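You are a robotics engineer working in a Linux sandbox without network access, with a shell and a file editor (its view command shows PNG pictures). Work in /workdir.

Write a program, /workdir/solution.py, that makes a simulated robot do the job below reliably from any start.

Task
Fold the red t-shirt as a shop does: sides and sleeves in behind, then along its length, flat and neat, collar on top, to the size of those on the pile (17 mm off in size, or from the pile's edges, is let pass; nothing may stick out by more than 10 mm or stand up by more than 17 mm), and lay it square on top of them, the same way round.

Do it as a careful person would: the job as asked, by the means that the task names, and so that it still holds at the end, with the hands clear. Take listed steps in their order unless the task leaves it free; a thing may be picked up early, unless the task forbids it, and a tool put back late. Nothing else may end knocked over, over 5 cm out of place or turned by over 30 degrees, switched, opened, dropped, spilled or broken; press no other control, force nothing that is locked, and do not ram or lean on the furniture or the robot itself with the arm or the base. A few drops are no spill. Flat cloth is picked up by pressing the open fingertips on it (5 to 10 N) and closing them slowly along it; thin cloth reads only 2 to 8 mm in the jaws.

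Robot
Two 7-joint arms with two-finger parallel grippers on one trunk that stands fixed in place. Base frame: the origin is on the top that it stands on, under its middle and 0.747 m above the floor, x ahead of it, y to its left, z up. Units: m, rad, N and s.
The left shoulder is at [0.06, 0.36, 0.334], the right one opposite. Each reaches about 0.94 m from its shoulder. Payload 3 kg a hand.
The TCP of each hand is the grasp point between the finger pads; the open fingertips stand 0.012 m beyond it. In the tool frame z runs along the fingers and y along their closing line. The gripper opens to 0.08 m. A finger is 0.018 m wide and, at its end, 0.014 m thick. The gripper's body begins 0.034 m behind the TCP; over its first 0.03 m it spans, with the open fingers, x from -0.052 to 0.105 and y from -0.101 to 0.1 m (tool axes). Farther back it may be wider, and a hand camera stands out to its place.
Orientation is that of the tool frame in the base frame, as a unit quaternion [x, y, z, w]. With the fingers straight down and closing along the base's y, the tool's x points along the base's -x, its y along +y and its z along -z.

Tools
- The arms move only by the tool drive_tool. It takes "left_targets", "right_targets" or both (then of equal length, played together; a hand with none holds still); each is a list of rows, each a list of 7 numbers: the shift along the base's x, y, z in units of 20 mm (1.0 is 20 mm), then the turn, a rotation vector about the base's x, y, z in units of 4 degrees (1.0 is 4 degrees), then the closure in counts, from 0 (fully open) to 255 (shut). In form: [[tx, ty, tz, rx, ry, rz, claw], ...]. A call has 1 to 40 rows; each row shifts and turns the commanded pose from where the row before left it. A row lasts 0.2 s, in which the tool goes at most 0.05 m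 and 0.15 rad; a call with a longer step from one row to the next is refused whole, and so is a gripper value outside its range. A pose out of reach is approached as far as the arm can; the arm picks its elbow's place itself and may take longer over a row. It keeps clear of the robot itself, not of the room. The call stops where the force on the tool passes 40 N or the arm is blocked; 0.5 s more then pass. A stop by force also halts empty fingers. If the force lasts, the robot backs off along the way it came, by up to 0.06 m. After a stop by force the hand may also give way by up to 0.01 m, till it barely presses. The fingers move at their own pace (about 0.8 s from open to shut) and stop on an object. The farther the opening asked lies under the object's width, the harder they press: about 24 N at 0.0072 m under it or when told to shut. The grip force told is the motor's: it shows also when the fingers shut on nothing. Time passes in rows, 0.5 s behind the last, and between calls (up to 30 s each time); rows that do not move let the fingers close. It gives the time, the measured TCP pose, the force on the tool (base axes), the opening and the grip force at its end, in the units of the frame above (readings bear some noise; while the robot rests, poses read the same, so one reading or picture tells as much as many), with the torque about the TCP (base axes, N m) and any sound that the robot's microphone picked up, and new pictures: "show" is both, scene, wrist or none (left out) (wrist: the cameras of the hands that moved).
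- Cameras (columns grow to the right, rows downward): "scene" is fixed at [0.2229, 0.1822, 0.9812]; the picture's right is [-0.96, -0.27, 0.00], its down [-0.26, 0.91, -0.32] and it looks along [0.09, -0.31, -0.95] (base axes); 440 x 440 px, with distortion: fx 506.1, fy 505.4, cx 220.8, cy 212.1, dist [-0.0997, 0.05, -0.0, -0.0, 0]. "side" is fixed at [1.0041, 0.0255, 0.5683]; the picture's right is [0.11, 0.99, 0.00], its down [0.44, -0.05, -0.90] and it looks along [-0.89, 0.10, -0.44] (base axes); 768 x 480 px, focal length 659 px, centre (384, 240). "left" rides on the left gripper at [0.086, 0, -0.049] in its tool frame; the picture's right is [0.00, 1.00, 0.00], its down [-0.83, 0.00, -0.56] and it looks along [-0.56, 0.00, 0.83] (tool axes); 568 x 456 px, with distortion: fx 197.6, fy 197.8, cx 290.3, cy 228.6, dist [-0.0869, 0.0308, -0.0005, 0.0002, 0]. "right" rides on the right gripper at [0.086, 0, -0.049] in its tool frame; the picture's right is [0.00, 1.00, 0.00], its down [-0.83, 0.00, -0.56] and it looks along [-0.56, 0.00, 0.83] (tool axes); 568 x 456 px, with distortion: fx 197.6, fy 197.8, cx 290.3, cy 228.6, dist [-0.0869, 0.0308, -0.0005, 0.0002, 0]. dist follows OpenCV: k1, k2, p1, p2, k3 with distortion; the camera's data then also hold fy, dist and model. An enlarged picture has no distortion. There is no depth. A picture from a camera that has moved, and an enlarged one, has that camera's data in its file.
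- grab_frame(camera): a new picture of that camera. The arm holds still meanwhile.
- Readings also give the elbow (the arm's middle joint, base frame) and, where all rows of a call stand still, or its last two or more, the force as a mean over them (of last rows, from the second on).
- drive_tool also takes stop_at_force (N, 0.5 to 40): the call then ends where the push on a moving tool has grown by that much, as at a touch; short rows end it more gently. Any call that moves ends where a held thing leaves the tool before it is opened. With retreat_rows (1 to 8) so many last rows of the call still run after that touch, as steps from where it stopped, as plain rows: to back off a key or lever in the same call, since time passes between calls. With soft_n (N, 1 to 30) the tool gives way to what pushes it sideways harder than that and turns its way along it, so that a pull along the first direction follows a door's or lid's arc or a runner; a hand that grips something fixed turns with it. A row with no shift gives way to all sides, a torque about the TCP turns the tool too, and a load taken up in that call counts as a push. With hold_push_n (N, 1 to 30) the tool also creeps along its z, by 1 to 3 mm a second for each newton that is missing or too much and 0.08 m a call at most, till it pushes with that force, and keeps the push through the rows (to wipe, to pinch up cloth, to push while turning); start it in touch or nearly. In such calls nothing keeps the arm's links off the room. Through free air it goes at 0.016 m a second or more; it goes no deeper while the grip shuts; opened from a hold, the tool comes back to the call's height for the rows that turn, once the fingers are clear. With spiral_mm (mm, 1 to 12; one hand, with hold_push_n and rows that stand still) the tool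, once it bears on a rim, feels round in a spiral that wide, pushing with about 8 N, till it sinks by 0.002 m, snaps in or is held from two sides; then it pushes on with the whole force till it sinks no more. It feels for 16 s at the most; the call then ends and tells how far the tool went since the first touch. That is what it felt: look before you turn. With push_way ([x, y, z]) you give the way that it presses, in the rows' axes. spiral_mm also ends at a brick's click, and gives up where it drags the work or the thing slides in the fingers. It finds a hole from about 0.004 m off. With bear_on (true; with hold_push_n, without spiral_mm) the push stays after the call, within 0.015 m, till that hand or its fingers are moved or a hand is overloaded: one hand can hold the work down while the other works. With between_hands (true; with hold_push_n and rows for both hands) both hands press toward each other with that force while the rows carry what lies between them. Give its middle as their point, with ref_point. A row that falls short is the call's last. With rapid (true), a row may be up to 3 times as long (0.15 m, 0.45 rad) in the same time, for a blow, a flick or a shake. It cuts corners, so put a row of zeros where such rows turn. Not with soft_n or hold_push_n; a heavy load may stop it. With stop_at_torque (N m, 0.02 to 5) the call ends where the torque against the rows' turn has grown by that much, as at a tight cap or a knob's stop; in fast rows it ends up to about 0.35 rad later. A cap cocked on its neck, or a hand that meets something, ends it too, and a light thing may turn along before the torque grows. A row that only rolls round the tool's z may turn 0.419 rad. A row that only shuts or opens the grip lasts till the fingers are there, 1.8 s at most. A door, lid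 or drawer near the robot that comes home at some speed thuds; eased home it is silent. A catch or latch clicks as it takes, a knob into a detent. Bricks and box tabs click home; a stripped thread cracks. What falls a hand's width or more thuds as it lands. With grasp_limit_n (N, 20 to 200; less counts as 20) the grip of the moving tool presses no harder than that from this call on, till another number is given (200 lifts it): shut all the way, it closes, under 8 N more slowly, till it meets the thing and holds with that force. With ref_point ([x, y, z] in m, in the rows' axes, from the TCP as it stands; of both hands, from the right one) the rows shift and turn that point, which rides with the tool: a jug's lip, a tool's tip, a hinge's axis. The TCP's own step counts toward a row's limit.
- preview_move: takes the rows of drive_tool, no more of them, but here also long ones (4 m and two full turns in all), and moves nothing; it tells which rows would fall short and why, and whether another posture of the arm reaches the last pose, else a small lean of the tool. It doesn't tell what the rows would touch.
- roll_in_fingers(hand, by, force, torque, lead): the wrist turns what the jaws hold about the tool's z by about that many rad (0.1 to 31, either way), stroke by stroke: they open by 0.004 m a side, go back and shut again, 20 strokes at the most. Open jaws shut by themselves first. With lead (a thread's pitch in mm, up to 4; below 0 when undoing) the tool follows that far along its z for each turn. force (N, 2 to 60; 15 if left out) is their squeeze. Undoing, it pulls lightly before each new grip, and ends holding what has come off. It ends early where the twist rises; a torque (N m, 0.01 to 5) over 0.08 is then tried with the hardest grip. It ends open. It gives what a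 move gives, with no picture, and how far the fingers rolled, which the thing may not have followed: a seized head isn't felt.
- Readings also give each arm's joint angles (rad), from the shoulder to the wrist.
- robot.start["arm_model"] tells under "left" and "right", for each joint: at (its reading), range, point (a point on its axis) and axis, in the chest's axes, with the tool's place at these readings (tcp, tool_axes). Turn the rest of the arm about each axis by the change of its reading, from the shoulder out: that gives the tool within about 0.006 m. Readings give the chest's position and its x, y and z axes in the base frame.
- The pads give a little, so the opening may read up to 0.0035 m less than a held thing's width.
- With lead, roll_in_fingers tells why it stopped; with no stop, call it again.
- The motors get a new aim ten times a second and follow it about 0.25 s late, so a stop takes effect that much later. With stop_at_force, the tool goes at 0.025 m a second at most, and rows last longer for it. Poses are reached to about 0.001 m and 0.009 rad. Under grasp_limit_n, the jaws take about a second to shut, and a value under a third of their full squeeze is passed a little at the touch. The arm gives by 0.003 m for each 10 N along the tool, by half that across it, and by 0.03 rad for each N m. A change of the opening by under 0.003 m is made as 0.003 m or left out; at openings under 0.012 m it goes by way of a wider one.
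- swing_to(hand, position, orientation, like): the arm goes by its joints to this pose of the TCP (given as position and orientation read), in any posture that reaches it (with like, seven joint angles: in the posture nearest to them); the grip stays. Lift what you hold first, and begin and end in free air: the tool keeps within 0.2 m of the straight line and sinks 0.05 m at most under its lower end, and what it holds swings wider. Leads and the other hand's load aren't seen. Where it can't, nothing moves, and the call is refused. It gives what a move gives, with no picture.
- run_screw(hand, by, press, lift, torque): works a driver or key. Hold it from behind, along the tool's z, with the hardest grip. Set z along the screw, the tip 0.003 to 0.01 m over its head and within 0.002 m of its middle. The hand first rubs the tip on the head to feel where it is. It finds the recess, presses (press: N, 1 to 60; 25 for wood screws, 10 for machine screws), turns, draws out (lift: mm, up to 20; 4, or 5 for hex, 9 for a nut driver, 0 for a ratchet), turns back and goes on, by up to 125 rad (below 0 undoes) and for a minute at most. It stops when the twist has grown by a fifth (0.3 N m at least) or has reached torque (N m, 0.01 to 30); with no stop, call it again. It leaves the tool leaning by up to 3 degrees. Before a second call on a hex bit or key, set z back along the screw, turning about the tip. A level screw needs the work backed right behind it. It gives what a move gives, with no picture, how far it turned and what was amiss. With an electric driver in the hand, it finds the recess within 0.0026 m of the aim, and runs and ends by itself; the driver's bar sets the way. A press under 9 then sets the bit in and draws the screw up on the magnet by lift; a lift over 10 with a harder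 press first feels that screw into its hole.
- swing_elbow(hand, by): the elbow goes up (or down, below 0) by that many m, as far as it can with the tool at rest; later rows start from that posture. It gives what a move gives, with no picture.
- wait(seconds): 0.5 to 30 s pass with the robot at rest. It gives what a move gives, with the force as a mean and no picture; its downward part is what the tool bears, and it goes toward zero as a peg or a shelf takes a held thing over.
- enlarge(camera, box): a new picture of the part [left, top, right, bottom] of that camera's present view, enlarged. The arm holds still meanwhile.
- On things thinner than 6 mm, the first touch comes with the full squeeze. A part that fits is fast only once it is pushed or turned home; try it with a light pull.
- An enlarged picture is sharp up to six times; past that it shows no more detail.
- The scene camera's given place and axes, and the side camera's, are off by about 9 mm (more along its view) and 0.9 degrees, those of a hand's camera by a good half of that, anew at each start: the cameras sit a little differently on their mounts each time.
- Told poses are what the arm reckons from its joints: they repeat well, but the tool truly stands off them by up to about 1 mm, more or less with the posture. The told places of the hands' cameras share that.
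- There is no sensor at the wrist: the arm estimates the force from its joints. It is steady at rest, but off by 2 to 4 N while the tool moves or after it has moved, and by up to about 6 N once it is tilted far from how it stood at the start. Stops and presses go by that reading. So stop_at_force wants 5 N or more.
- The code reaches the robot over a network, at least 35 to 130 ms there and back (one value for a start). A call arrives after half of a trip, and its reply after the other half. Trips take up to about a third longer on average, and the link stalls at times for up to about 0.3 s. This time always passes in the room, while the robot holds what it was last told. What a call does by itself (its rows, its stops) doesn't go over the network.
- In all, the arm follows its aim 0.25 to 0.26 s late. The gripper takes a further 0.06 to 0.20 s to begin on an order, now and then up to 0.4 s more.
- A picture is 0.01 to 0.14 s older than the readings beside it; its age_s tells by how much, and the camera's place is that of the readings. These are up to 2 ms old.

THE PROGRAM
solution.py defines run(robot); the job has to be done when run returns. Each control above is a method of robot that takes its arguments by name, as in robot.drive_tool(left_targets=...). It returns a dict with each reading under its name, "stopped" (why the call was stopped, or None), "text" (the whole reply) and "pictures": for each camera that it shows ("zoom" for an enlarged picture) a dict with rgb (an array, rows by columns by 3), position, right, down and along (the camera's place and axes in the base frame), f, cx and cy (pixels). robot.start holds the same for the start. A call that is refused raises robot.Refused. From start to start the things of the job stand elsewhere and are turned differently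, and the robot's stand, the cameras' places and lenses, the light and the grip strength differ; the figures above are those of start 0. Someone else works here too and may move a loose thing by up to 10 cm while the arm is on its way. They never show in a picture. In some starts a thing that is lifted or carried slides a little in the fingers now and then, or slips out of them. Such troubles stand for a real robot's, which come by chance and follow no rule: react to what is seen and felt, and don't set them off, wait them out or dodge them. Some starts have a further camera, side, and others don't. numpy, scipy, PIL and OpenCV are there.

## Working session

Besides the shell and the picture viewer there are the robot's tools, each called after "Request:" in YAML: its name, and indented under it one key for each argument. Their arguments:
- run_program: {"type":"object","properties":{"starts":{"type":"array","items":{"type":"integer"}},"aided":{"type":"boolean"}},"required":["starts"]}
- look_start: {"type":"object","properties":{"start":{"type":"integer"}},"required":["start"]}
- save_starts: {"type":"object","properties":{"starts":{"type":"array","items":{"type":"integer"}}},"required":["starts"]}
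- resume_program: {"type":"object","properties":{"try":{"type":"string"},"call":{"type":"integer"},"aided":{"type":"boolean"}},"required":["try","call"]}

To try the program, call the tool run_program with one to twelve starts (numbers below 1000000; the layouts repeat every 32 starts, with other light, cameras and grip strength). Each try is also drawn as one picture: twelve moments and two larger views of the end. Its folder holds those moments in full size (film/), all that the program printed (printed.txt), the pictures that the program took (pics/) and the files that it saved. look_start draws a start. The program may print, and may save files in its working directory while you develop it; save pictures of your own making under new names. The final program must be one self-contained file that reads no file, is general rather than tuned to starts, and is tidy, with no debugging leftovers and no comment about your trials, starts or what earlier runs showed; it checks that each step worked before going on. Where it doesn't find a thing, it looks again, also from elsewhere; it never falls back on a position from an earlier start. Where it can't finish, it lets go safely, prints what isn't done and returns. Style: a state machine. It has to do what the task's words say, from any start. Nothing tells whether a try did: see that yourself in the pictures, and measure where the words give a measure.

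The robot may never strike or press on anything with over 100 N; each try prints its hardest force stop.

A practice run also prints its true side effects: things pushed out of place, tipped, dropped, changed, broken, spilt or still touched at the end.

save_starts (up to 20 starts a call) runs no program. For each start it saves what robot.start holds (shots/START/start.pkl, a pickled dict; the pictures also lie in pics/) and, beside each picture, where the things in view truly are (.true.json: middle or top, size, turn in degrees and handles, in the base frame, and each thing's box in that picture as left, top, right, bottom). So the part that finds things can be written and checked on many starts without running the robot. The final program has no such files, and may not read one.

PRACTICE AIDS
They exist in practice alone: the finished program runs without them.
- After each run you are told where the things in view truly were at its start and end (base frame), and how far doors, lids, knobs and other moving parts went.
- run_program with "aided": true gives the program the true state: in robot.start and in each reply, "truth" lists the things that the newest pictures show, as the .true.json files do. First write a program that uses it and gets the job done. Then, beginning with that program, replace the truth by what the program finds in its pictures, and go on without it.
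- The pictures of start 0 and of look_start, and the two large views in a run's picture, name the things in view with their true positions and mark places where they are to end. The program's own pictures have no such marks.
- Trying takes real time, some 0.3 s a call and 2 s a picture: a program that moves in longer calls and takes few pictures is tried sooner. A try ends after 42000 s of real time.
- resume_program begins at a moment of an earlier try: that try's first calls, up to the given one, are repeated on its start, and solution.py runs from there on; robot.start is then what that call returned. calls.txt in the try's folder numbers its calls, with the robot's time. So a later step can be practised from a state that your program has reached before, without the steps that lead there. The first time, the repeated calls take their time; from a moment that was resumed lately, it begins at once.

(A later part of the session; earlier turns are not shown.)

```bash
cd /workdir/dev; cat m40_hands.py
```

```text
# ----------------------------------------------------------------------------------------------
# Handling cloth
# ----------------------------------------------------------------------------------------------

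HOVER, LIGHT_PUSH = 0.09, 0.002
FOLD_GRIP, FOLD_LAID = 0.008, 0.008
WORK_AREA = ((-0.1, -0.75), (0.75, 0.75))


class Grip:
    """Where to pinch, along which heading the fingers close, and by how many degrees that may be off."""

    def __init__(self, place, closing, play=12, opening=0.03):
        self.place, self.closing, self.play, self.opening = np.asarray(place, float), closing, play, opening


def part(ways, first, last=None):
    return {hand: w[first:last] for hand, w in ways.items()}


def tip_rise(pitch):
    """How high the middle of a pitched fingertip stands when its edge touches."""
    return 0.008 * abs(math.sin(math.radians(pitch)))


def excess(*amounts):
    """The sum of the squares of those amounts that are above zero, in square centimetres."""
    return sum(np.maximum(0, 100 * amount) ** 2 for amount in amounts)


class Bench:
    """The robot at its table: looks, finds room, and pinches, carries and lets go of cloth."""

    def __init__(self, robot):
        self.robot, self.body = robot, Body(robot)
        self.table = self.pile = None
        self.camera_shifts = {hand: np.zeros(3) for hand in HANDS}

    # Looking

    def picture(self, hand, data=None):
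        picture = Picture(data or self.robot.grab_frame(camera=hand)["pictures"][hand])
        picture.position += rotation(self.body.now[hand].pose) @ self.camera_shifts[hand]
        return picture

    def enlarged(self, hand, picture, points):
        pixels = np.clip(picture.project(points), 0, picture.size)
        box = np.r_[pixels.min(axis=0), pixels.max(axis=0)].astype(int)
        if (box[2:] - box[:2]).min() < 20:
            return picture
        return self.picture(hand, self.robot.enlarge(camera=hand, box=box.tolist())["pictures"]["zoom"])

    def go(self, ways):
        """Takes empty hands to these waypoints, one for each."""
        ways = {h: [w] for h, w in ways.items() if norm(self.body.now[h].pose[:3] - w.tip) > 0.01}
        if ways:
            self.check(self.body.begin(self.body.plan([ways])))

    def rest(self, hands=HANDS):
        self.go({h: Way(rest_place(h), 0, 18, give=EXACT) for h in hands})

    def stand_aside(self, hand):
        self.go({hand: Way(np.array([0.31, 0.58 * SIDE[hand], 0.3]), 40 * SIDE[hand], 10, give=EXACT)})

    def look(self, thickness=0.005):
        """The outline of the red shirt on the table, seen by both hands."""
        self.rest()
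        height = self.table.height + thickness
        pictures = {h: self.picture(h) for h in HANDS}
        rough = Outline(pictures.values(), is_red, height, self.table, Grid(*WORK_AREA, 0.005))
        if rough.area < 0.008:
            raise Lost("the red t-shirt is not in sight")
        low, high = rough.points.min(axis=0) - 0.05, rough.points.max(axis=0) + 0.05
        corners = np.array([[x, y, height] for x in (low[0], high[0]) for y in (low[1], high[1])])
        pictures = [self.enlarged(h, p, corners) for h, p in pictures.items()]
        return Outline(pictures, is_red, height, self.table, Grid(low, high, 0.0015))

    def look_down(self, hand, place, height, shifts=(0.0,)):
        """Close pictures of this place from above, with the hand shifted sideways by so much for each."""
        bearing = heading(place - self.body.arms[hand].foot)
        plan = self.body.plan([{hand: [Way(at(Frame(place, yaw).place([0.063, shift]), height + 0.25), yaw, 18, give=EXACT)
                                       for shift in shifts]} for yaw in bearing + np.array([0, 30, -30, 70, -70])])
        corners = np.array([at(place + 0.2 * direction(a), height) for a in range(0, 360, 30)])
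        pictures = []
        for i in range(len(shifts)):
            self.check(self.body.move(part(plan.ways, i, i + 1)) if i else self.body.begin(plan))
            pictures.append(self.enlarged(hand, self.picture(hand), corners))
        return pictures

    def unmoved(self, outline, hand, place):
        """Whether the hand's camera still sees the outline round this place."""
        grid = Grid(place[:2] - 0.08, place[:2] + 0.08, 0.002)
        picture = self.picture(hand)
        rgb, seen = grid.flatten(picture, outline.height)
        seen &= picture.unhidden(np.dstack([grid.xy, np.full(grid.shape, outline.height)])) & outline.shows(grid.xy)
        depth = outline.depth(grid.xy)
        inside, outside = seen & (depth > 0.006), seen & (depth < -0.02)
        if not outside.any():
            return True
        red = is_red(*tones(rgb, outside))
        return (inside & ~red).sum() <= 0.15 * inside.sum() and (outside & red).sum() <= 0.15 * outside.sum()

    # Finding room

    def awkward(self, hand, xy, height):
        """A rough price for bringing the fingertips to these places."""
        arms = self.body.arms
        own, other, mast = (np.linalg.norm(xy - p, axis=-1) for p in (arms[hand].foot, arms[OTHER[hand]].foot, 0))
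        passing = (xy[..., 0] - arms[hand].foot[0]) / own * norm(arms["left"].foot - arms["right"].foot)
        amounts = [np.interp(height, [0.1, 0.33], [0.235, 0.15]) - own, (own - 0.74) / 3, own - 0.86, 0.22 - other,
                   (0.16 - passing) * (own > 0.65),
                   np.interp(height, [0.1, 0.2], [0.16, 0.13]) - mast, (0.1 - self.pile.beside(xy)) * (height < 0.04)]
        return (excess(*amounts, *[xy @ normal + 0.12 - far for normal, far in self.body.walls])
                + 0.05 * (height < 0.1) * excess(0.31 - own, 0.25 - mast))

    def crowded(self, xy, margin=0.0, overhang=0.0):
        """A rough price for laying cloth at these places."""
        return excess(0.015 + margin - overhang - self.table.inset(xy),
                      *[0.03 + margin + xy @ outward - far for outward, far in self.table.sides],
                      0.015 + margin - self.pile.beside(xy),
                      0.075 + margin - np.linalg.norm(xy, axis=-1),
                      margin - beside_plates(xy))

    def sites(self, angles, cloth, hands, price=None, count=3):
        """The frames that leave the most room, each with its price.

        In the frame's own axes, cloth lists places with the overhang allowed there, and hands lists
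        each hand's places with their heights. price adds to that, by origin and angle.
        """
        origins = Grid((0.0, -0.5), (0.68, 0.5), 0.0125).xy.reshape(-1, 2)
        angles, cloth = np.array(angles, float), np.array(cloth, float)
        prices = np.zeros((len(angles), len(origins)))
        for row, angle in zip(prices, angles):
            turn = Frame((0, 0), angle)
            row += self.crowded(origins[:, None] + turn.place(cloth[:, :2]), overhang=cloth[:, 2]).sum(axis=1)
            row += price(origins, angle) if price else 0
            good = row < row.min() + 150
            for hand, places in hands.items():
                places = np.array(places, float)
                row[good] += self.awkward(hand, origins[good, None] + turn.place(places[:, :2]), places[:, 2]).sum(axis=1)
            row[~good] = np.inf
        found = []
        while len(found) < count and np.isfinite(prices.min()):
            i, j = np.unravel_index(prices.argmin(), prices.shape)
            found.append((prices[i, j], Frame(origins[j], angles[i])))
            prices[np.ix_(np.abs(wrap(angles - angles[i])) < 12, np.linalg.norm(origins - origins[j], axis=1) < 0.03)] = np.inf
        return found

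    def open_place(self, hand):
        """The middle of the free part of the table."""
        ring = [[*(0.15 * direction(a)), 0] for a in range(0, 360, 45)]
        return self.sites([0], ring, {hand: [[0, 0, 0]]},
                          lambda origins, _: 20 * np.linalg.norm(origins - [0.32, 0], axis=1), 1)[0][1].origin

    # Moving

    @staticmethod
    def check(stopped):
        if stopped:
            raise Trouble(f"a move was stopped: {stopped}")

    def pinching(self, grips, carry, level=None):
        """The ways to take these grips, carry them along these waypoints and let go: one for each turn of the hands."""
        level, choices = self.table.height if level is None else level, []
        for hand, grip in grips.items():
            bearing = heading(grip.place - self.body.arms[hand].foot)
            end = next(way.tip for way in reversed(carry[hand]) if way.tip is not None)
            leave = [Way(claw=claw_for(grip.opening)), Way(end + 0.03 * UP),
                     Way(end + 0.05 * UP + 0.06 * unit(rest_place(hand) - end), give=FREE)]
            choices.append([[Way(at(grip.place, level + HOVER), bearing + turn, give=(grip.play, 20, 0)),
                             Way(at(grip.place, level + 0.03)), Way(at(grip.place, level), claw=claw_for(grip.opening))]
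                            + carry[hand] + leave
                            for turn in sorted((wrap(grip.closing + k - bearing) for k in (90, -90)), key=abs)])
        return [dict(zip(grips, ways)) for ways in itertools.product(*choices)]

    def folding(self, spans, closing, thickness, opening=0.028):
        """The ways to fold with both hands. Each span is a place to pinch and the place to lay it on."""
        def arc(start, end):
            middle, level = (start + end) / 2, self.table.height + 0.008
            ways = [Way(at(middle + (start - middle) * math.cos(a), level + 0.75 * norm(start - middle) * math.sin(a)),
                        speed=0.15) for a in np.radians([45, 90, 135])]
            ways[1].give = (15, 20, 20)
            return ways + [Way(at(end, self.table.height + thickness), give=(15, 20, 12), lean=20 * unit(end - start), speed=0.12)]

        orders = sorted((dict(zip(HANDS, np.array(order))) for order in (spans, spans[::-1])),
                        key=lambda order: sum(self.awkward(h, span, 0).sum() - 20 * SIDE[h] * span[0, 1]
                                              for h, span in order.items()))
        return [ways for order in orders for ways in self.pinching(
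            {h: Grip(span[0], closing, 15, opening) for h, span in order.items()},
            {h: arc(*span) for h, span in order.items()})]

    def sliding(self, places, frame, goal):
        """The ways to slide cloth from one frame to another with both hands, on two of these places of its own."""
        turn, middle = wrap(goal.angle - frame.angle), places.mean(axis=0)
        steps = int(abs(turn) // 15) + 1
        paths = np.array([Frame((1 - share) * frame.place(middle) + share * goal.place(middle),
                                frame.angle + share * turn).place(places - middle) for share in np.linspace(0, 1, steps + 1)])
        left, right = ((self.awkward(h, paths, 0) + excess(0.035 - self.table.inset(paths))).max(axis=0) for h in HANDS)
        apart = paths[:, :, None] - paths[:, None]
        prices = left[:, None] + right + (0.3 * excess(0.24 - np.linalg.norm(apart, axis=-1))
                                          + 0.02 * excess(0.15 - apart[..., 1])).max(axis=0)
        options = []
        for pair in zip(*np.unravel_index(np.argsort(prices, axis=None)[:9:4], prices.shape)):
            options += self.pinching(
                {h: Grip(paths[0, i], heading(paths[:, i].mean(axis=0) - self.body.arms[h].foot) + 90 - turn / 2, 60, 0.02)
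                 for h, i in zip(HANDS, pair)},
                {h: [Way(at(place, self.table.height), spin=turn / steps, speed=0.1) for place in paths[1:, i]]
                 for h, i in zip(HANDS, pair)})
        return options

    def laying(self, frame, width, level, goal, top):
        """The ways to lift a folded shirt by both ends of its fold and lay it down in another frame, collar end first."""
        turn = wrap(goal.angle - frame.angle)
        halfway = Frame((frame.place([0.06, 0]) + goal.place([0.235, 0])) / 2, frame.angle + turn / 2)
        halfway.origin[0] = max(halfway.origin[0], 0.3)
        grips, ways = {}, {}
        for hand in HANDS:
            across = SIDE[hand] * np.sign(goal.axes[1, 1]) * (width / 2 - 0.018)
            grips[hand] = Grip(frame.place([FOLD_GRIP, across]), frame.angle, 15)
            ways[hand] = [Way(at(frame.place([0.03, across]), level + 0.12), speed=0.15),
                          Way(at(frame.place([0.06, across]), top + 0.25), give=(20, 25, 25), speed=0.15),
                          Way(at(halfway.place([0, across]), top + 0.26), give=(20, 30, 30), spin=turn / 2, speed=0.12),
                          Way(at(goal.place([0.235, across]), top + 0.25), give=(30, 35, 35), spin=turn / 2, speed=0.12),
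                          Way(at(goal.place([0.22, across]), top + 0.215), rows=4),
                          Way(at(goal.place([0.11, across]), top + 0.115), give=(15, 35, 30), speed=0.1),
                          Way(at(goal.place([FOLD_LAID, across]), top + 0.012), give=(15, 30, 12), speed=0.08)]
        return self.pinching(grips, ways, level)

    def dragging(self, shift):
        """The ways to draw the pile along its own axes, first along the one and then the other, by a hand on its top."""
        pile, hand = self.pile, self.nearer_hand(self.pile.middle)
        grip = Grip(pile.middle, heading(pile.middle - self.body.arms[hand].foot) + 90, 60, 0.075)
        return self.pinching({hand: grip}, {hand: [Way(at(pile.moved(leg).middle, pile.top), speed=0.06)
                                                   for leg in (shift * [1, 0], shift)]}, pile.top)

    def shoving(self, pile, axis, length):
        """The ways to push a pile along one of its own axes, with the open fingertips low on its side."""
        ahead, level = np.sign(length) * pile.frame.axes[axis], self.table.height
        side = pile.middle - (pile.size[axis] / 2 + 0.012) * ahead
        steps = [(-0.04, 0.03, 0.12), (-0.025, 0.022, 0.05), (abs(length), 0.022, 0.04),
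                 (abs(length) - 0.03, 0.03, 0.08), (abs(length) - 0.04, 0.14, 0.2)]
        return [{hand: [Way(at(side - 0.04 * ahead, level + 0.14), heading(-ahead), 45, give=(2, 3, 0), claw=0)]
                 + [Way(at(side + gone * ahead, level + height), speed=speed) for gone, height, speed in steps]}
                for hand in sorted(HANDS, key=lambda h: h != self.nearer_hand(pile.middle))]

    def nearer_hand(self, place):
        return min(HANDS, key=lambda hand: norm(place - self.body.arms[hand].foot))

    def cost(self, options, pile=None):
        """The cost of the easiest of these moves with the pile standing so; infinite where there is no way."""
        self.body.pile = pile or self.pile
        try:
            return self.body.plan(options).cost
        except NoWay:
            return math.inf
        finally:
            self.body.pile = self.pile

    def holds(self, hand):
        return self.body.now[hand].claw == SHUT and self.body.opening(hand) > 0.0008

    def yielded(self, hand):
        """How far the fingertips stand above the place that they are told."""
        return self.body.tip(hand)[2] - self.body.now[hand].pose[2]

    def press(self, ways, thickness):
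        """Goes gently down toward these waypoints till the fingertips bear on cloth of at most this thickness.

        The push is felt by how far the arm gives. Gives the places to tell the hands for a light push.
        """
        body = self.body
        floors = {h: w.tip + tip_rise(w.pitch) * UP for h, w in ways.items()}
        self.check(body.move({h: [Way(floors[h] + (thickness + left) * UP, claw=w.claw, speed=speed)
                                  for left, speed in ((0.024, 0.15), (0.009, 0.04), (0.004, 0.013))] for h, w in ways.items()}))
        unloaded = {h: np.clip(self.yielded(h), -0.004, 0.001) for h in ways}
        while True:
            steps = {h: [Way(body.now[h].pose[:3] - 0.0025 * UP)] for h in ways if self.yielded(h) < unloaded[h] + 0.0008}
            if not steps:
                return {h: at(floors[h], body.tip(h)[2] - unloaded[h] - LIGHT_PUSH) for h in ways}
            if any(body.tip(h)[2] < floors[h][2] - 0.012 for h in steps):
                raise Trouble("the fingertips found nothing to bear on")
            self.check(body.move(steps))

    def touch(self, plan, outline, thickness):
        """Sets the fingertips on the cloth as planned, unless it has been moved. Gives the places for a light push."""
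        self.check(self.body.begin(plan))
        if outline and not all(self.unmoved(outline, hand, w[2].tip) for hand, w in plan.ways.items()):
            raise Trouble("the t-shirt is no longer where it was seen")
        return self.press({h: w[2] for h, w in plan.ways.items()}, thickness)

    def pinch(self, plan, outline, thickness):
        """Takes the grips of a plan. Gives the rest of the plan."""
        self.check(self.body.move({
            h: [Way(tip, claw=claw) for claw in np.linspace(plan.ways[h][2].claw, claw_for(0.013), 4)]
            + [Way(claw=SHUT), Way(tip + 0.011 * UP)] for h, tip in self.touch(plan, outline, thickness).items()}))
        if not all(self.holds(hand) for hand in plan.ways):
            raise Trouble("a pinch took no cloth")
        return part(plan.ways, 3)

    def push(self, plan, outline, thickness):
        """Slides the cloth under the open fingertips along a plan."""
        self.check(self.body.move({
            h: [Way(tip)] + [Way(at(w.tip, tip[2]), w.yaw, speed=w.speed) for w in plan.ways[h][3:-3]]
            + [Way(w.tip + (tip[2] - plan.ways[h][2].tip[2]) * UP, w.yaw, w.pitch, w.roll, EXACT) for w in plan.ways[h][-2:]]
            for h, tip in self.touch(plan, outline, thickness).items()}))

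    def carry(self, ways):
        """Carries the pinched cloth along the rest of a plan and lets go of it."""
        self.check(self.body.move(part(ways, 0, -3)))
        if not all(self.holds(hand) for hand in ways):
            raise Trouble("the cloth slipped out of the fingers")
        self.check(self.body.move(part(ways, -3)))

    def try_moves(self, moves):
        """Makes the first of these moves that there is room for."""
        for ways in moves:
            try:
                return self.body.move(ways)
            except NoWay:
                continue
        return None

    def let_go(self):
        """Puts down on the table whatever is held, opens the hands and lifts them clear."""
        body, level = self.body, self.table.height
        holding = [h for h in HANDS if self.holds(h)]
        if holding and max(body.tip(h)[2] for h in holding) > level + 0.05:
            middle = np.mean([body.tip(h) for h in holding], axis=0)
            shift = at(self.open_place(holding[0]) - middle[:2], 0)
            self.try_moves({h: [Way(body.tip(h) + share * shift, give=FREE),
                                Way(at(body.tip(h) + share * shift, level + height), give=FREE)] for h in holding}
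                           for height in (0.05, 0.1) for share in (1.0, 0.7, 0.4))
        body.move({h: [Way(claw=claw_for(0.04))] for h in HANDS})
        for hand in sorted(HANDS, key=lambda h: -body.tip(h)[2]):
            tip = body.tip(hand)
            if tip[2] < level + 0.15:
                outward = at(unit(tip[:2] - body.arms[hand].foot), 0)
                self.try_moves({hand: [Way(tip + 0.02 * UP), Way(at(tip + shift, level + 0.18), give=FREE)]}
                               for shift in (0 * UP, 0.05 * outward, np.array([0.1, 0, 0]), -0.08 * outward))
```

```bash
cd /workdir/dev; sed -n 1,240p m50_job.py
```

```text
# ----------------------------------------------------------------------------------------------
# The job, as a state machine: each state does one step and gives the state that follows.
# ----------------------------------------------------------------------------------------------

WIDTH, SIDE_DRIFT, LENGTH_DRIFT = 0.186, 0.008, 0.008
MOST_TROUBLES, MOST_UNFOLDS = 12, 16


class Job:
    def __init__(self, robot):
        self.bench = Bench(robot)
        self.body = self.bench.body
        self.outline = self.frame = self.home = self.shift = None
        self.released, self.shaken_out = {}, False
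        self.troubles = self.unfolds = 0
        self.resume = self.survey
        self.undone = "the t-shirt is not folded"

    def run(self):
        state = self.resume
        while state:
            try:
                state = state()
            except Trouble as trouble:
                print(f"{state.__name__}: {trouble}")
                self.troubles += 1
                if isinstance(trouble, Untidy):
                    self.resume = self.inspect
                state = self.recover if self.troubles < MOST_TROUBLES else self.give_up

    def recover(self):
        self.bench.let_go()
        return self.resume

    def give_up(self):
        try:
            self.bench.let_go()
        except Trouble as trouble:
            print(f"letting go: {trouble}")
        print(f"Not done: {self.undone}.")

    # Getting to know the place

    def survey(self):
        """Finds the table's edge and the pile from high up."""
        bench, body = self.bench, self.body
        balls = np.vstack([body.arms[h].balls(body.now[h].q) for h in HANDS])
        bench.go({h: Way(np.array([0.375, 0.3 * SIDE[h], 0.49]), 0, 22, give=EXACT) for h in HANDS})
        pictures = [bench.picture(h) for h in HANDS]
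        table = bench.table = Table(pictures)
        # The room beyond the edge counts as free only where the arms stood in it at the start.
        open_ahead = (np.tile(BALL_RADII, 2) - table.inset(balls)).max() > 0.03
        behind = max(-table.normal @ arm.foot for arm in body.arms.values())
        body.walls = [(table.normal, table.far + (0.35 if open_ahead else 0.0)), (-table.normal, behind + 0.28)]
        body.pile = bench.pile = Pile(pictures, table)
        self.resume = self.gauge
        return self.gauge

    def gauge(self):
        """Touches a bare spot of the table with each hand, and sets its camera right by the fingertips."""
        bench, body = self.bench, self.body
        cloth = bench.look(0.02).points[::40]
        ring = [[*(0.1 * direction(a)), 0] for a in range(0, 360, 45)]
        heights = []
        for hand in HANDS:
            def price(origins, _):
                gaps = np.linalg.norm(origins[:, None] - cloth, axis=2).min(axis=1)
                return excess(0.12 - gaps) + 10 * np.linalg.norm(origins - [0.4, 0.1 * SIDE[hand]], axis=1)

            spot = bench.sites([0], ring, {hand: [[0, 0, 0]]}, price, 1)[0][1].origin
            plan = body.plan([{hand: [Way(at(spot, HOVER), heading(spot - body.arms[hand].foot), give=(30, 10, 0), claw=0),
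                                      Way(at(spot, 0.012)), Way(at(spot, -0.025), speed=0.01), Way(at(spot, HOVER))]}])
            bench.check(body.begin(plan) or body.move(part(plan.ways, 0, 2)))
            self.set_camera(hand)
            if not body.move(part(plan.ways, 2, 3), stop_at_force=6):
                raise Trouble("the table top was not felt")
            heights.append(body.tip(hand)[2] - tip_rise(body.now[hand].pose[4]))
            bench.check(body.move(part(plan.ways, 3)))
            bench.rest()
        body.table = bench.table.height = float(np.mean(heights))
        self.resume = self.inspect
        return self.inspect

    def set_camera(self, hand):
        pose = self.body.now[hand].pose
        around = pose[:3] + np.array([[x, y, 0] for x in (-0.03, 0.025) for y in (-0.07, 0.07)]) @ rotation(pose).T
        self.bench.camera_shifts[hand] += camera_shift(self.bench.enlarged(hand, self.bench.picture(hand), around), pose)

    # Spreading the shirt out

    def inspect(self):
        """Looks at the unfolded shirt and chooses the next step."""
        self.resume, self.edges = self.inspect, {}
        outline = self.outline = self.bench.look()
        points = pattern()
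        frame = self.frame = outline.fit(points)
        agreement = outline.agreement(frame.place(points), 0.012)
        self.unfolds += 1
        if self.unfolds > MOST_UNFOLDS:
            return self.give_up
        if agreement[points[:, 0] < 0.12].mean() > 0.7 and abs(frame.scale[1] - 1) < 0.1:
            if outline.printed > 0.0015:
                return self.turn_round
            if self.shaken_out and agreement[points[:, 0] > 0.39].mean() > 0.4:
                return self.fold_side
            return self.lay_by_hem
        return self.spread if self.far_corners() else self.draw_out

    def far_corners(self):
        """The two corners farthest apart, the left one first, other than the two that were held last."""
        hull = cv2.convexHull(self.outline.points.astype(np.float32))[:, 0]
        pairs = [(a, b) for a, b in itertools.permutations(hull, 2) if a[1] > b[1] + 0.1 and norm(a - b) > 0.41]
        if len(self.released) == 2:
            pairs = [p for p in pairs if max(norm(c - self.released[h]) for h, c in zip(HANDS, p)) > 0.15]
        return max(pairs, key=lambda p: norm(p[0] - p[1]), default=None)

    def handle(self, plan, thickness):
        self.released, self.shaken_out = {}, False
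        self.bench.carry(self.bench.pinch(plan, self.outline, thickness))
        self.released = {hand: ways[-3].tip[:2] for hand, ways in plan.ways.items()}

    def lead_corner(self):
        """The corner to draw the shirt out by, and the hand for it: opposite the one held last, if there is any."""
        if len(self.released) == 1:
            (hand, place), = self.released.items()
            return self.outline.farthest(place), OTHER[hand]
        return self.outline.farthest(self.outline.middle), "right"

    def gather(self):
        """Drags the heap to the free part of the table."""
        bench, level, outline = self.bench, self.bench.table.height, self.outline
        inner = outline.points[outline.depth(outline.points) > 0.5 * outline.depths[outline.mask].max()][::10]
        places = {h: inner[np.argmin(bench.awkward(h, inner, 0) - 30 * outline.depth(inner))] for h in HANDS}
        hand = min(HANDS, key=lambda h: bench.awkward(h, places[h], 0) - SIDE[h] * places[h][1])
        place, goal = places[hand], bench.open_place(hand)
        bench.stand_aside(OTHER[hand])
        self.handle(self.body.plan(bench.pinching(
            {hand: Grip(place, heading(place - self.body.arms[hand].foot) + 90, 60, 0.05)},
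            {hand: [Way(at(place, level + 0.06)), Way(at(goal, level + 0.06), give=FREE), Way(at(goal, level + 0.04))]})), 0.03)
        self.released = {}
        return self.inspect

    def draw_out(self):
        """Lifts the shirt by one corner and lays it down at full length, which shows the corner opposite."""
        return self.draw(*self.lead_corner())

    def turn_round(self):
        """Draws the shirt out with its sides changed over, so that it comes to lie on its other face next time."""
        return self.draw(max(self.sleeve_ends(), key=lambda end: end[1]), "right")

    def sleeve_ends(self):
        own = self.frame.own(self.outline.points)
        return [self.outline.points[np.argmax(side * own[:, 1] + 0.1 * own[:, 0])] for side in (1, -1)]

    def draw(self, corner, hand):
        bench, level = self.bench, self.bench.table.height
        place, outward = self.outline.tip(corner, 0.012)
        if bench.awkward(hand, place, 0) + bench.crowded(place, 0.01) > 4:
            return self.gather
        bench.stand_aside(OTHER[hand])
        cloth = [[along, side * wide, 0] for along, wide in ((0, 0.07), (0.12, 0.11), (0.3, 0.1), (0.52, 0.02))
                 for side in (1, -1)]
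        hands = {hand: [[-0.03, 0, 0.53], [0.52, 0, 0]], OTHER[hand]: [[0, 0, 0]]}
        across = 90 * SIDE[hand]
        options = []
        for _, site in bench.sites(across + np.arange(-45, 46, 5), cloth, hands, lambda origins, angle: (
                ((angle - across) / 30) ** 2 + 0.1 * excess(-SIDE[hand] * origins[:, 1] - 0.22)
                + 10 * np.linalg.norm(origins + 0.26 * direction(angle) - [0.33, 0], axis=1))):
            ways = [Way(at((place + self.outline.middle) / 2, level + 0.2), give=FREE),
                    Way(at(site.place([-0.03, 0]), level + 0.53), give=FREE), Way(rows=2),
                    Way(at(site.place([0.08, 0]), level + 0.42), give=FREE),
                    Way(at(site.place([0.45, 0]), level + 0.07), give=FREE),
                    Way(at(site.place([0.52, 0]), level + 0.02), give=FREE)]
            options += bench.pinching({hand: Grip(place, outward + 90, 12, 0.032)}, {hand: ways})
        try:
            plan = self.body.plan(options)
        except NoWay:
            return self.gather
        self.handle(plan, 0.008)
        return self.inspect

    def spread(self):
        """Hangs the shirt between two corners and lays it down away from the robot."""
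        bench, level = self.bench, self.bench.table.height
        grips = {h: Grip(*self.outline.tip(corner, 0.016), 45, 0.036) for h, corner in zip(HANDS, self.far_corners())}
        apart = norm(grips["left"].place - grips["right"].place)
        half = np.clip(0.44, apart + 0.005, apart + 0.05) / 2
        cloth = [[along, side * wide, overhang] for side in (1, -1)
                 for along, wide, overhang in ((0, 0, 0), (0, 0.16, 0), (0.15, 0.17, 0), (0.33, 0.22, 0.09))]
        hands = {h: [[-0.04, SIDE[h] * half, 0.35], [0.3, SIDE[h] * half, 0.02], [0, SIDE[h] * 0.15, 0]] for h in HANDS}
        options = []
        for _, site in bench.sites(range(-30, 31, 5), cloth, hands, lambda origins, angle: (
                (angle / 15) ** 2 + 20 * np.linalg.norm(origins - [0.16, 0], axis=1)), 2):
            room = min(bench.table.inset(site.place([0, side * half])) for side in (1, -1))
            end = min(0.33, (room - 0.04) / (site.axes[0] @ bench.table.normal))
            ways = {h: [Way(at(site.place([0.12, SIDE[h] * half]), level + 0.37), give=FREE),
                        Way(at(site.place([-0.04, SIDE[h] * half]), level + 0.37), give=FREE, speed=0.2), Way(rows=2),
                        Way(at(site.place([0.07, SIDE[h] * half]), level + 0.28), give=FREE),
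                        Way(at(site.place([end, SIDE[h] * half]), level + 0.37 - end), give=FREE),
                        Way(at(site.place([end, SIDE[h] * half]), level + 0.02))] for h in HANDS}
            options += bench.pinching(grips, ways)
        self.handle(self.body.plan(options, 25), 0.008)
        return self.inspect

    def lay_by_hem(self):
        """Hangs the shirt from its hem, so that the collar falls open, and lays it down toward the robot.

        It is first dabbed on its other face, which leaves the sleeves curled upward instead of under.
        """
        bench, level, frame = self.bench, self.bench.table.height, self.frame
        own = frame.own(self.outline.points)
        corners = [frame.place(own[np.argmax(side * own[:, 1] - own[:, 0])] + [0.01, -0.013 * side]) for side in (1, -1)]
        corners.sort(key=lambda corner: -corner[1])
        angle = heading(corners[0] - corners[1]) - 90
        grips = {h: Grip(corner, angle + 30 * SIDE[h], 35) for h, corner in zip(HANDS, corners)}
        half = norm(corners[0] - corners[1]) / 2
        cloth = [[along, side * wide, overhang] for side in (1, -1) for along, wide, overhang in (
            (0, 0, 0), (0, BODY, 0), (0.15, BODY, 0), (0.25, 0.2, 0), (*SLEEVE_TIP, 0.03), (0.42, 0.09, 0.07))]
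        hands = {h: [[0.01, SIDE[h] * half, 0.02], [0.46, SIDE[h] * half, 0.45]] for h in HANDS}
        path = [(0.2, 0.25), (0.24, 0.45), (0.33, 0.36), (0.46, 0.22), (0.46, 0.45), (0.46, 0.45), (0.36, 0.36),
                (0.06, 0.06), (0.01, 0.012)]
        options = []
        for _, site in bench.sites(range(-40, 41, 5), cloth, hands, lambda origins, angle: (angle / 20) ** 2):
            ways = {h: [Way(at(site.place([along, SIDE[h] * half]), level + height), give=(15, 40, 30))
                        for along, height in path] for h in HANDS}
            for first, *_ in ways.values():
                first.spin = wrap(site.angle - angle)
            options += bench.pinching(grips, ways)
        self.handle(self.body.plan(options, 25), 0.002)
        self.shaken_out = True
        return self.inspect

    # Folding

    def shape(self):
        return pattern(self.edges.get(-1, -1.0), self.edges.get(1, 1.0))

    def check_folds(self):
```

```bash
cd /workdir/dev; sed -n 241,460p m50_job.py; cat mk.py c2.py dry.py world.py all.sh; ls
```

```text
        """Finds the shirt as it should lie by now, measures its side folds and chooses the next fold."""
        self.resume = self.check_folds
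        outline = self.outline = self.bench.look()
        fitted = outline.fit(self.shape(), self.frame.angle + np.arange(-60, 61, 4))
        frame = self.frame = Frame(fitted.origin, fitted.angle)
        self.creases = {}
        for side, wanted in self.edges.items():
            edge = outline.edge(frame, 1, side, 0.02, 0.39)
            self.creases[side] = np.poly1d(np.polyfit(*edge.T, 1))
            if np.abs(edge[:, 1] - wanted).max() > 0.025:
                raise Untidy("a side fold is not straight")
        return self.fold_side if len(self.edges) < 2 else self.fold_length

    def side_spans(self, side):
        """Where to pinch the hem and the sleeve of one side, and where to lay them, in the shirt's own axes."""
        own, spans = self.frame.own(self.outline.points) * [1, side], []
        for place in (own[np.argmax(own[:, 1] - own[:, 0])] + [0.012, -0.009],
                      own[np.argmax(own[:, 1] - 0.3 * np.abs(own[:, 0] - SLEEVE_TIP[0]))] + [-0.003, -0.012]):
            crease = side * self.creases[-side](place[0]) + WIDTH if self.edges else WIDTH / 2
            spans.append([place, [place[0], 2 * (crease + SIDE_DRIFT) - place[1]]])
        return np.array(spans) * [1, side]

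    def fold_side(self):
        """Folds a side in over the back, sleeve and all."""
        self.frame = Frame(self.frame.origin, self.frame.angle)
        spans = {side: self.side_spans(side) for side in (1, -1) if side not in self.edges}
        side = min(spans, key=lambda s: self.fold_price(self.frame.place(spans[s])))
        plan = self.plan_fold(spans[side], 90, 0.014)
        if plan is None:
            return self.slide
        self.handle(plan, 0.002)
        self.edges[side] = spans[side][..., 1].mean() - side * SIDE_DRIFT
        return self.check_folds

    def fold_length(self):
        """Folds the upper half back over the lower one, so that the collar comes to lie on top."""
        own = self.frame.own(self.outline.points)
        middle = (self.creases[1] + self.creases[-1]) / 2
        shoulders = []
        for side in (1, -1):
            place = np.array([SHOULDER, self.creases[side](SHOULDER) - side * 0.017])
            if self.outline.shows(self.frame.place([place + [0.01, 0]]))[0]:
                place[0] = own[np.abs(own[:, 1] - place[1]) < 0.002, 0].max()
            shoulders.append(place)
        crease = np.mean(shoulders, axis=0)[0] + LENGTH - SHOULDER - PACKET[0]
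        spans = []
        for along, across in shoulders - np.array([0.007, 0]):
            landing = 2 * (crease + LENGTH_DRIFT) - along
            spans.append([[along, across], [landing, across + middle(landing) - middle(along)]])
        plan = self.plan_fold(np.array(spans), 0, 0.022)
        if plan is None:
            return self.slide
        self.handle(plan, 0.006)
        self.frame = Frame(self.frame.place([crease, middle(crease)]), self.frame.angle + 180)
        return self.check_packet

    def fold_price(self, spans):
        """A rough price for a fold with these spans; leading axes are kept."""
        prices = []
        for left, right in itertools.permutations(np.moveaxis(spans, -3, 0)):
            prices.append(self.bench.awkward("left", left, 0) + self.bench.awkward("right", right, 0)
                          + 0.05 * excess(right[..., 1] - left[..., 1] - 0.04))
        return np.min(np.sum(prices, axis=-1), axis=0) + 4 * excess(0.022 - self.bench.table.inset(spans[..., 0, :])).sum(axis=-1)

    def plan_fold(self, spans, closing, thickness):
        """The plan for a fold. Where there is no room for it, gives None and sets the goal to slide the shirt to."""
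        bench, frame = self.bench, self.frame

        def planned(site):
            try:
                return self.body.plan(bench.folding(site.place(spans), site.angle + closing, thickness), 30)
            except NoWay:
                return None

        plan = planned(frame) if bench.table.inset(frame.place(spans[:, 0])).min() > 0.012 else None
        if plan is not None:
            return plan
        cloth = self.shape()[::10]
        middle = cloth.mean(axis=0)

        def price(origins, angle):
            turn = Frame((0, 0), angle)
            shifts = origins + turn.place(middle) - frame.place(middle)
            halfway = Frame(frame.place(middle), (angle + frame.angle) / 2).place(cloth - middle) + shifts[:, None] / 2
            return (self.fold_price(origins[:, None, None] + turn.place(spans)) + ((angle - frame.angle) / 40) ** 2
                    + 0.02 * excess(np.linalg.norm(shifts, axis=1)) + bench.crowded(halfway, -0.01, 0.1).sum(axis=1))

        overhangs = np.full(len(cloth), 0.06 * (len(self.edges) < 2))
        for _, self.goal in bench.sites(frame.angle + np.arange(-90, 91, 6), np.c_[cloth, overhangs], {}, price, 5):
            if planned(self.goal) is not None:
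                return None
        raise NoWay("there is no room for the next fold")

    def slide(self):
        """Slides the flat shirt to where there is room for the next fold."""
        places = self.frame.own(self.outline.grid.xy[::20, ::20].reshape(-1, 2))
        places = places[(self.outline.depth(self.frame.place(places)) > 0.03) & (places[:, 0] < 0.38)]
        self.bench.push(self.body.plan(self.bench.sliding(places, self.frame, self.goal), 20), self.outline,
                        0.002 + 0.005 * len(self.edges))
        self.frame = self.goal
        return self.resume

    # Laying the shirt on the pile

    def check_packet(self):
        """Finds the folded shirt on the table and chooses what has to be moved before it can be laid on the pile."""
        bench = self.bench
        self.resume = self.check_packet
        if self.shift is None:
            return self.measure_pile
        outline = self.outline = bench.look(0.012)
        fitted = outline.fit(packet_pattern(), self.frame.angle + np.arange(-40, 41, 4))
        self.frame, self.size = Frame(fitted.origin, fitted.angle), PACKET * fitted.scale
        stands = [bench.pile.moved(leg) for leg in (self.shift * [1, 0], self.shift)]
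        cloth = packet_pattern()[::10]

        def in_the_way(xy):
            return sum(excess(0.03 - stand.beside(xy)).sum(axis=-1) for stand in stands) * self.shift.any()

        def cost(site):
            return in_the_way(site.place(cloth)) * 50 + bench.cost(self.laying(site, stands[-1]), stands[-1])

        if cost(self.frame) < 60:
            return self.fetch_pile if self.shift.any() else self.carry
        ends = {h: [[0, SIDE[h] * np.sign(bench.pile.frame.axes[1, 1]) * 0.075, 0]] for h in HANDS}
        sites = bench.sites(self.frame.angle + np.arange(-75, 76, 5), np.c_[cloth, np.zeros(len(cloth))], ends, lambda origins, angle: (
            (wrap(angle - bench.pile.frame.angle) / 15) ** 2 + 3 * in_the_way(origins[:, None] + Frame((0, 0), angle).place(cloth))
            + 20 * np.linalg.norm(origins + 0.11 * direction(angle) - [0.35, 0], axis=1)))
        self.goal = sites[0][1]
        return self.slide

    def laying(self, frame, pile):
        return self.bench.laying(frame, self.size[1], self.bench.table.height, pile.frame, pile.top)

    def measure_pile(self):
        """Measures the pile from close above, and finds how far it has to come for both hands to reach over it."""
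        bench, pile = self.bench, self.bench.pile
        first, second, above = bench.look_down(bench.nearer_hand(pile.middle), pile.middle, pile.top, (-0.05, 0.05, 0.0))
        pile.measure_height(first, second, bench.table)
        pile.measure([above], bench.table)
        self.home = self.home or pile.frame
        self.shift = self.pile_shift()
        return self.check_packet

    def pile_shift(self):
        bench, pile = self.bench, self.bench.pile

        def reach(stand):
            return bench.cost(bench.laying(stand.frame, PACKET[1], stand.top, stand.frame, stand.top), stand)

        best = (reach(pile), np.zeros(2))
        if best[0] < 25:
            return best[1]
        shifts = Grid((-0.26, -0.3), (0.27, 0.31), 0.02).xy.reshape(-1, 2).round(3)
        lengths = np.abs(shifts).sum(axis=1)
        rim = pile.frame.place(packet_pattern()[::3])
        prices = 30 * lengths + np.count_nonzero(shifts, axis=1)
        for share in ([0.5, 0], [1, 0], [1, 0.3], [1, 0.6], [1, 1]):
            rims = rim + (shifts * share @ pile.frame.axes)[:, None]
            prices += 20 * excess(min(beside_plates(rim).min() - 0.003, 0.01) - beside_plates(rims).min(axis=1),
                                  0.07 - np.linalg.norm(rims, axis=2).min(axis=1), -0.03 - bench.table.inset(rims).min(axis=1))
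        for hand in HANDS:
            across = SIDE[hand] * np.sign(pile.frame.axes[1, 1]) * 0.075
            for along, height in ((0, 0.08), (0.235, 0.31)):
                prices += bench.awkward(hand, pile.frame.place(shifts + [along, across]), height)
        for _ in range(8):
            shift = shifts[prices.argmin()]
            prices[np.linalg.norm(shifts - shift, axis=1) < 0.035] = np.inf
            cost = reach(pile.moved(shift))
            if cost < best[0]:
                cost += 0.2 * (bench.cost(bench.dragging(shift)) + sum(
                    bench.cost(bench.shoving(pile.moved(shift * [1, axis]), axis, -shift[axis]), pile.moved(shift * [axis, 0]))
                    for axis in np.flatnonzero(shift)))
                best = min(best, (cost, shift), key=lambda choice: choice[0])
            if best[0] < 15:
                break
        if math.isinf(best[0]):
            raise NoWay("there is no place for the pile where both hands reach over it")
        return best[1]

    def fetch_pile(self):
        """Draws the pile to where both hands reach over it."""
        bench, pile = self.bench, self.bench.pile
        plan, moved = self.body.plan(bench.dragging(self.shift)), pile.moved(self.shift)
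        self.shift = None
        bench.push(plan, None, 0.008)
        bench.pile = self.body.pile = moved
        return self.measure_pile

    def carry(self):
        """Lifts the folded shirt by both ends of its fold and lays it on the pile."""
        self.handle(self.body.plan(self.laying(self.frame, self.bench.pile)), 0.012)
        return self.check_pile

    def check_pile(self):
        bench, pile = self.bench, self.bench.pile
        bench.rest()
        bench.look_down(bench.nearer_hand(pile.middle), pile.middle, pile.top)
        return self.return_pile

    def return_pile(self):
        """Pushes the pile back to where it stood."""
        bench, pile = self.bench, self.bench.pile
        off = pile.frame.own(self.home.origin)
        if norm(off) < 0.02:
            return None
        axis = int(abs(off[1]) > 0.012)
        moved = self.body.pile = pile.moved(off * np.eye(2)[axis])
        plan = self.body.plan(bench.shoving(pile, axis, off[axis]))
        bench.check(self.body.begin(plan) or self.body.move(plan.ways))
        bench.pile = moved
        return self.check_pile


def run(robot):
    Job(robot).run()
"""mk.py [final] | [CONF-expr] [TRY n] [extra.py]: builds solution.py (n = Spy number of a move call with a snapshot)"""
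import sys,glob,pickle,zlib,base64,os,re
os.chdir('/workdir/dev'); src=''.join(open(f).read() for f in sorted(glob.glob('m[0-9]*.py'))); a=sys.argv[1:]
if a[:1]!=['final']:
    snaps={}; extra=''.join(open(x).read() for x in a if x.endswith('.py')); a=[x for x in a if not x.endswith('.py')]
    if len(a)>2:
        d=pickle.load(open(f'../runs/{a[1]}/snaps.pkl','rb'))[int(a[2])]; snaps[d['t']]=base64.b64encode(zlib.compress(pickle.dumps(d))).decode()
        L=pickle.load(open(f'../runs/{a[1]}/log.pkl','rb')); n=len(open(f'../runs/{a[1]}/calls.txt').read().strip().split('\n')); print('resume',a[1],'at call',n-len(L)+int(a[2]),d['state'])
    src+=open('x_dev.py').read()+open('x_run.py').read()+extra+f'\nCONF=dict({a[0] if a else ""})\nSNAPS={snaps!r}\n'
open('../solution.py','w').write(src)
def views(job):
    b=job.body; p=job.bench.pile; h=job.bench.nearer_hand(p.middle); r=job.bench.robot
    note('pile',p.middle,p.frame.angle,p.size,p.top); note(r.T); n=0
    for a in (0,-45*SIDE[h],90*SIDE[h],-80*SIDE[h]):
        try: peek(job,h,at(p.middle+0.27*direction(a),p.top+0.12),p.middle,-38); shoot(job,h,at(p.middle,p.top),0.15); n+=1
        except Trouble as e: pass
        if n>1: break
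def go(job):
    job.run(); views(job)
"""dry.py layout: runs solution.py's moves on the kinematic stand-in, without pictures"""
import sys,types,os,fake
M=types.ModuleType('M'); exec(compile(open('/workdir/solution.py').read(),'solution.py','exec'),M.__dict__); os.chdir('/tmp/w')
M.Bench.unmoved=lambda *a:True; M.shoot=lambda *a:None; M.Bench.enlarged=M.Bench.picture=lambda *a:None; M.Job.check_packet=M.Job.check_pile=lambda s:None
import numpy as np
plan1=M.Body.plan
def plan(body,o,*k):
    try: return plan1(body,o,*k)
    except M.NoWay:
        if os.environ.get('D'):
            st=dict(body.now)
            for h,(first,*_) in o[0].items(): p=body.keys(h,st[h].pose,[first])[0][1]; st[h]=M.Stance(p,0,body.arms[h].posture(p))
            c,W=body.arrange(o[0],st); paths={h:np.array([[*w.tip,w.yaw,w.pitch,w.roll] for w in v])[None] for h,v in W.items()}; J,left=body.margins(paths,st,8)
            for i in range(len(W[h])): print('  ',*[f"{h[0]} {np.round(p[0,i,:3],2).tolist()}{np.round(p[0,i,3:]).astype(int).tolist()} {np.round(J[h][0,i],1).tolist()}" for h,p in paths.items()],*[f"{h[0]}.{k}{v[0,i].argmin()}={v[0,i].min():.3f}" for (h,k),v in left.items() if v[0,i].min()<dict(reach=.18,aim=-.02,room=.035,floor=.014)[k]])
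        raise
M.Body.plan=plan
try: M.run(fake.Fake(M,int(sys.argv[1])))
except Exception as e: print('FAILED',repr(e))
print(''.join(l[:200] for l in open('notes.txt') if 'plan' in l[:10] or 'Error' in l or 'nopeek' in l))
"""offline stand-in with scripted cloth: python3 world.py layouts..."""
from ld import *
import fake,time,traceback,math
T0=pickle.load(open('/workdir/dev/truth0.pkl','rb'))
HEAP=np.array([[0.088,-0.086],[0.1,-0.09],[0.105,0.01],[0.085,0.07],[0.005,0.112],[-0.07,0.08],[-0.11,0.02],[-0.1,-0.07],[0.02,-0.09]])
class Ortho:
    def __init__(s,polys):
        s.rgb=np.full((900,1000,3),190,np.uint8); s.size=np.array([1000,900]); s.position=np.array([.3,0,5.])
        for p,c in polys: cv2.fillPoly(s.rgb,[np.int32(s.project(p)*8)],c,cv2.LINE_AA,3)
    def project(s,p): return (np.asarray(p)[...,1::-1]+[1.0,0.5])/0.002
    def unhidden(s,p): return np.ones(p.shape[:-1],bool)
def job(s):
    r=fake.Fake(S,s); j=S.Job(r)
    P=pickle.load(open(glob.glob(f'/workdir/runs/0*_start{s}/survey.pkl')[0],'rb'))['pictures']
    j.bench.picture=lambda h,data=None:S.Picture(P[h]); j.survey(); j.body.table=j.bench.table.height; j.bench.rest(); return j
def rigid(a,b,p):
    t=S.heading(b[1]-b[0])-S.heading(a[1]-a[0]); return S.Frame(b.mean(0),t).place(p-a.mean(0))
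def explain(body,P):
    st={**body.now,**P.first}; paths={h:np.array([[*w.tip,w.yaw,w.pitch,w.roll] for w in v])[None] for h,v in P.ways.items()}; J,left=body.margins(paths,st,8)
    for i in range(len(next(iter(P.ways.values())))):
        print('  ',*[f"{h[0]} {np.round(p[0,i,:3],2).tolist()}{np.round(p[0,i,3:]).astype(int).tolist()}" for h,p in paths.items()],*[f"{h[0]}.{k}{v[0,i].argmin()}={v[0,i].min():.3f}" for (h,k),v in left.items() if v[0,i].min()<dict(reach=.18,aim=-.02,room=.035,floor=.014)[k]])
def play(s,verbose=False):
    j=job(s); b=j.bench; t=T0[s]['red t-shirt']; c=np.array(t['centre'][:2]); out=[]; shots=[]
    W=dict(poly=S.Frame(c,S.heading(np.array(t['own_corners'][3][:2])-c)+44).place(HEAP),state=None)
    pl=lambda:b.pile.frame.place(S.pattern(-.0945,.0945,S.LENGTH-.229)-[S.LENGTH-.229+(.229-b.pile.size[0])/2,0]); pile=pl()
    b.picture=lambda h,data=None:Ortho([(pl(),(60,100,150)),(W['poly'],(150,60,50))]); b.enlarged=lambda h,p,_:p
    b.pile.measure_height=lambda *a:None
    def after(ways):
        st=W['state']; a=np.array([w[2].tip[:2] for w in W['plan'].ways.values()]); e=np.array([w[-3].tip[:2] for w in ways.values()]); w=next(iter(ways.values()))
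        if st=='gather': W['poly']=W['poly']+e[0]-a[0]
        elif st in('draw_out','turn_round'): W['poly']=S.Frame(e[0],S.heading(e[0]-w[-6].tip[:2])).place([[0.012,0],[-0.2,0.08],[-0.42,0.11],[-0.43,0.02],[-0.45,0.02],[-0.475,-0.06],[-0.35,-0.1]])
        elif st=='spread':
            f=S.Frame(e.mean(0),S.heading(e[0]-e[1])-90); p=S.pattern(); p[:,0]=np.minimum(p[:,0],0.34); o=np.mean([v[1].tip[:2] for v in ways.values()],0); W['poly']=S.Frame(o,f.angle).place(p+[0.04,0])
        elif st=='lay_by_hem': W['poly']=S.Frame(e.mean(0),S.heading(e[0]-e[1])-90).place(S.pattern()-[0.01,0])
        elif st in('fold_side','fold_length'):
            n=S.unit((a-e).sum(0)); p=W['poly']+0.011*n; cut=((a+e)/2@n).mean()+0.003; W['poly']=p-np.maximum(p@n-cut,0)[:,None]*n
            if st=='fold_length':
                f=S.Frame(W['poly'].mean(0),S.heading(-n)); o=f.own(W['poly']); W['poly']=f.place(S.pattern(-.0925,.0925,S.LENGTH-.225)-[S.LENGTH-.225-o[:,0].min(),-(o[:,1].min()+o[:,1].max())/2])
        elif st=='slide': W['poly']=rigid(a,e,W['poly']) if len(a)==2 else W['poly']+e[0]-a[0]
        elif st=='carry': W['poly']=pl()
        shots.append((W['poly'].copy(),a,e,st))
    for name in('carry','push'):
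        if hasattr(b,name): setattr(b,name,(lambda f:lambda ways,*k:(f(ways,*k),after(ways if isinstance(ways,dict) else ways.ways))[0])(getattr(b,name)))
    plan0=j.body.plan
    def plan(o,*k):
        t=time.process_time()
        try: P=plan0(o,*k)
        except S.NoWay as e: W['state']!='measure_pile' and out.append(f'[{str(e)[11:] if verbose else "x"} {time.process_time()-t:.0f}s]'); raise
        if len(next(iter(P.ways.values())))>3: W['plan']=P; W['state']!='measure_pile' and out.append(f'{P.cost:.0f}'+(f'/{time.process_time()-t:.0f}s' if time.process_time()-t>2 else ''))
        if os.environ.get('D')==W['state'] and len(next(iter(P.ways.values())))>3: explain(j.body,P)
        return P
    j.body.plan=plan; state=j.inspect
    try:
        for _ in range(40):
            if not state: break
            W['state']=state.__name__
            if not state.__name__.startswith(('inspect','check')): out.append(state.__name__)
            if state.__name__=='fetch_pile': out.append(str(j.shift.tolist()))
            state=state()
    except S.Trouble as e: out.append(f'!!! {e}')
    print(s,*out,flush=True)
    im=Ortho([(np.array([b.table.normal*(b.table.far+d)+S.perp(b.table.normal)*w for d,w in((0,1),(0,-1),(1,-1),(1,1))]),(90,90,90)),(pile,(60,100,150))]+[(np.array([[x,y*k] for x,y in((-.1,.26),(.16,.26),(.16,.46),(-.1,.46))]),(30,30,30)) for k in(1,-1)]+[(np.array([0.06*S.direction(a) for a in range(0,360,30)]),(30,30,30))])
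    for i,(p,a,e,st) in enumerate(shots): cv2.polylines(im.rgb,[np.int32(im.project(p))],1,{'g':(0,0,0),'d':(255,255,0),'s':(0,160,0),'l':(255,0,0),'f':(0,0,255)}.get(st[0] if st!='slide' else 'x',(255,0,255)),2)
    cv2.imwrite(f'/tmp/w/lay{s}.png',im.rgb[200:620,150:850][::-1,::-1,::-1])
if __name__=='__main__':
    for s in map(int,sys.argv[1:]): play(s,os.environ.get('V'))
cd /workdir/dev; export OMP_NUM_THREADS=1 OPENBLAS_NUM_THREADS=1
python3 world.py $(seq 0 2 31) > /tmp/w/a0.txt 2>&1 & python3 world.py $(seq 1 2 31) > /tmp/w/a1.txt 2>&1; wait; sort -n /tmp/w/a0.txt /tmp/w/a1.txt
python3 -c "
from ld import *
sheet([(cv2.imread(f'/tmp/w/lay{s}.png')[:,:,::-1],str(s)) for s in range(32)],5,320,192)"
all.sh
base0.py
c1.py
c2.py
c3.py
calls.py
dbg.py
dry.py
e1.py
e10.py
e11.py
e12.py
e13.py
e14.py
e15.py
e16.py
e17.py
e18.py
e19.py
e2.py
e20.py
e3.py
e4.py
e5.py
e6.py
e7.py
e8.py
e9.py
edges.pkl
fake.py
kin0.py
lay2.py
ld.py
m00_head.py
m10_motion.py
m20_camera.py
m30_sight.py
m40_hands.py
m50_job.py
map1.py
mk.py
mk.sh
old
old_m50_hemfold.txt
ov.py
pk.py
place.py
rect.py
sheet.py
show.sh
t1.py
t2.py
t3.py
t4.py
t5.py
truth0.pkl
vis.py
world.py
x_dev.py
x_exp.py
x_run.py
zs.py
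```

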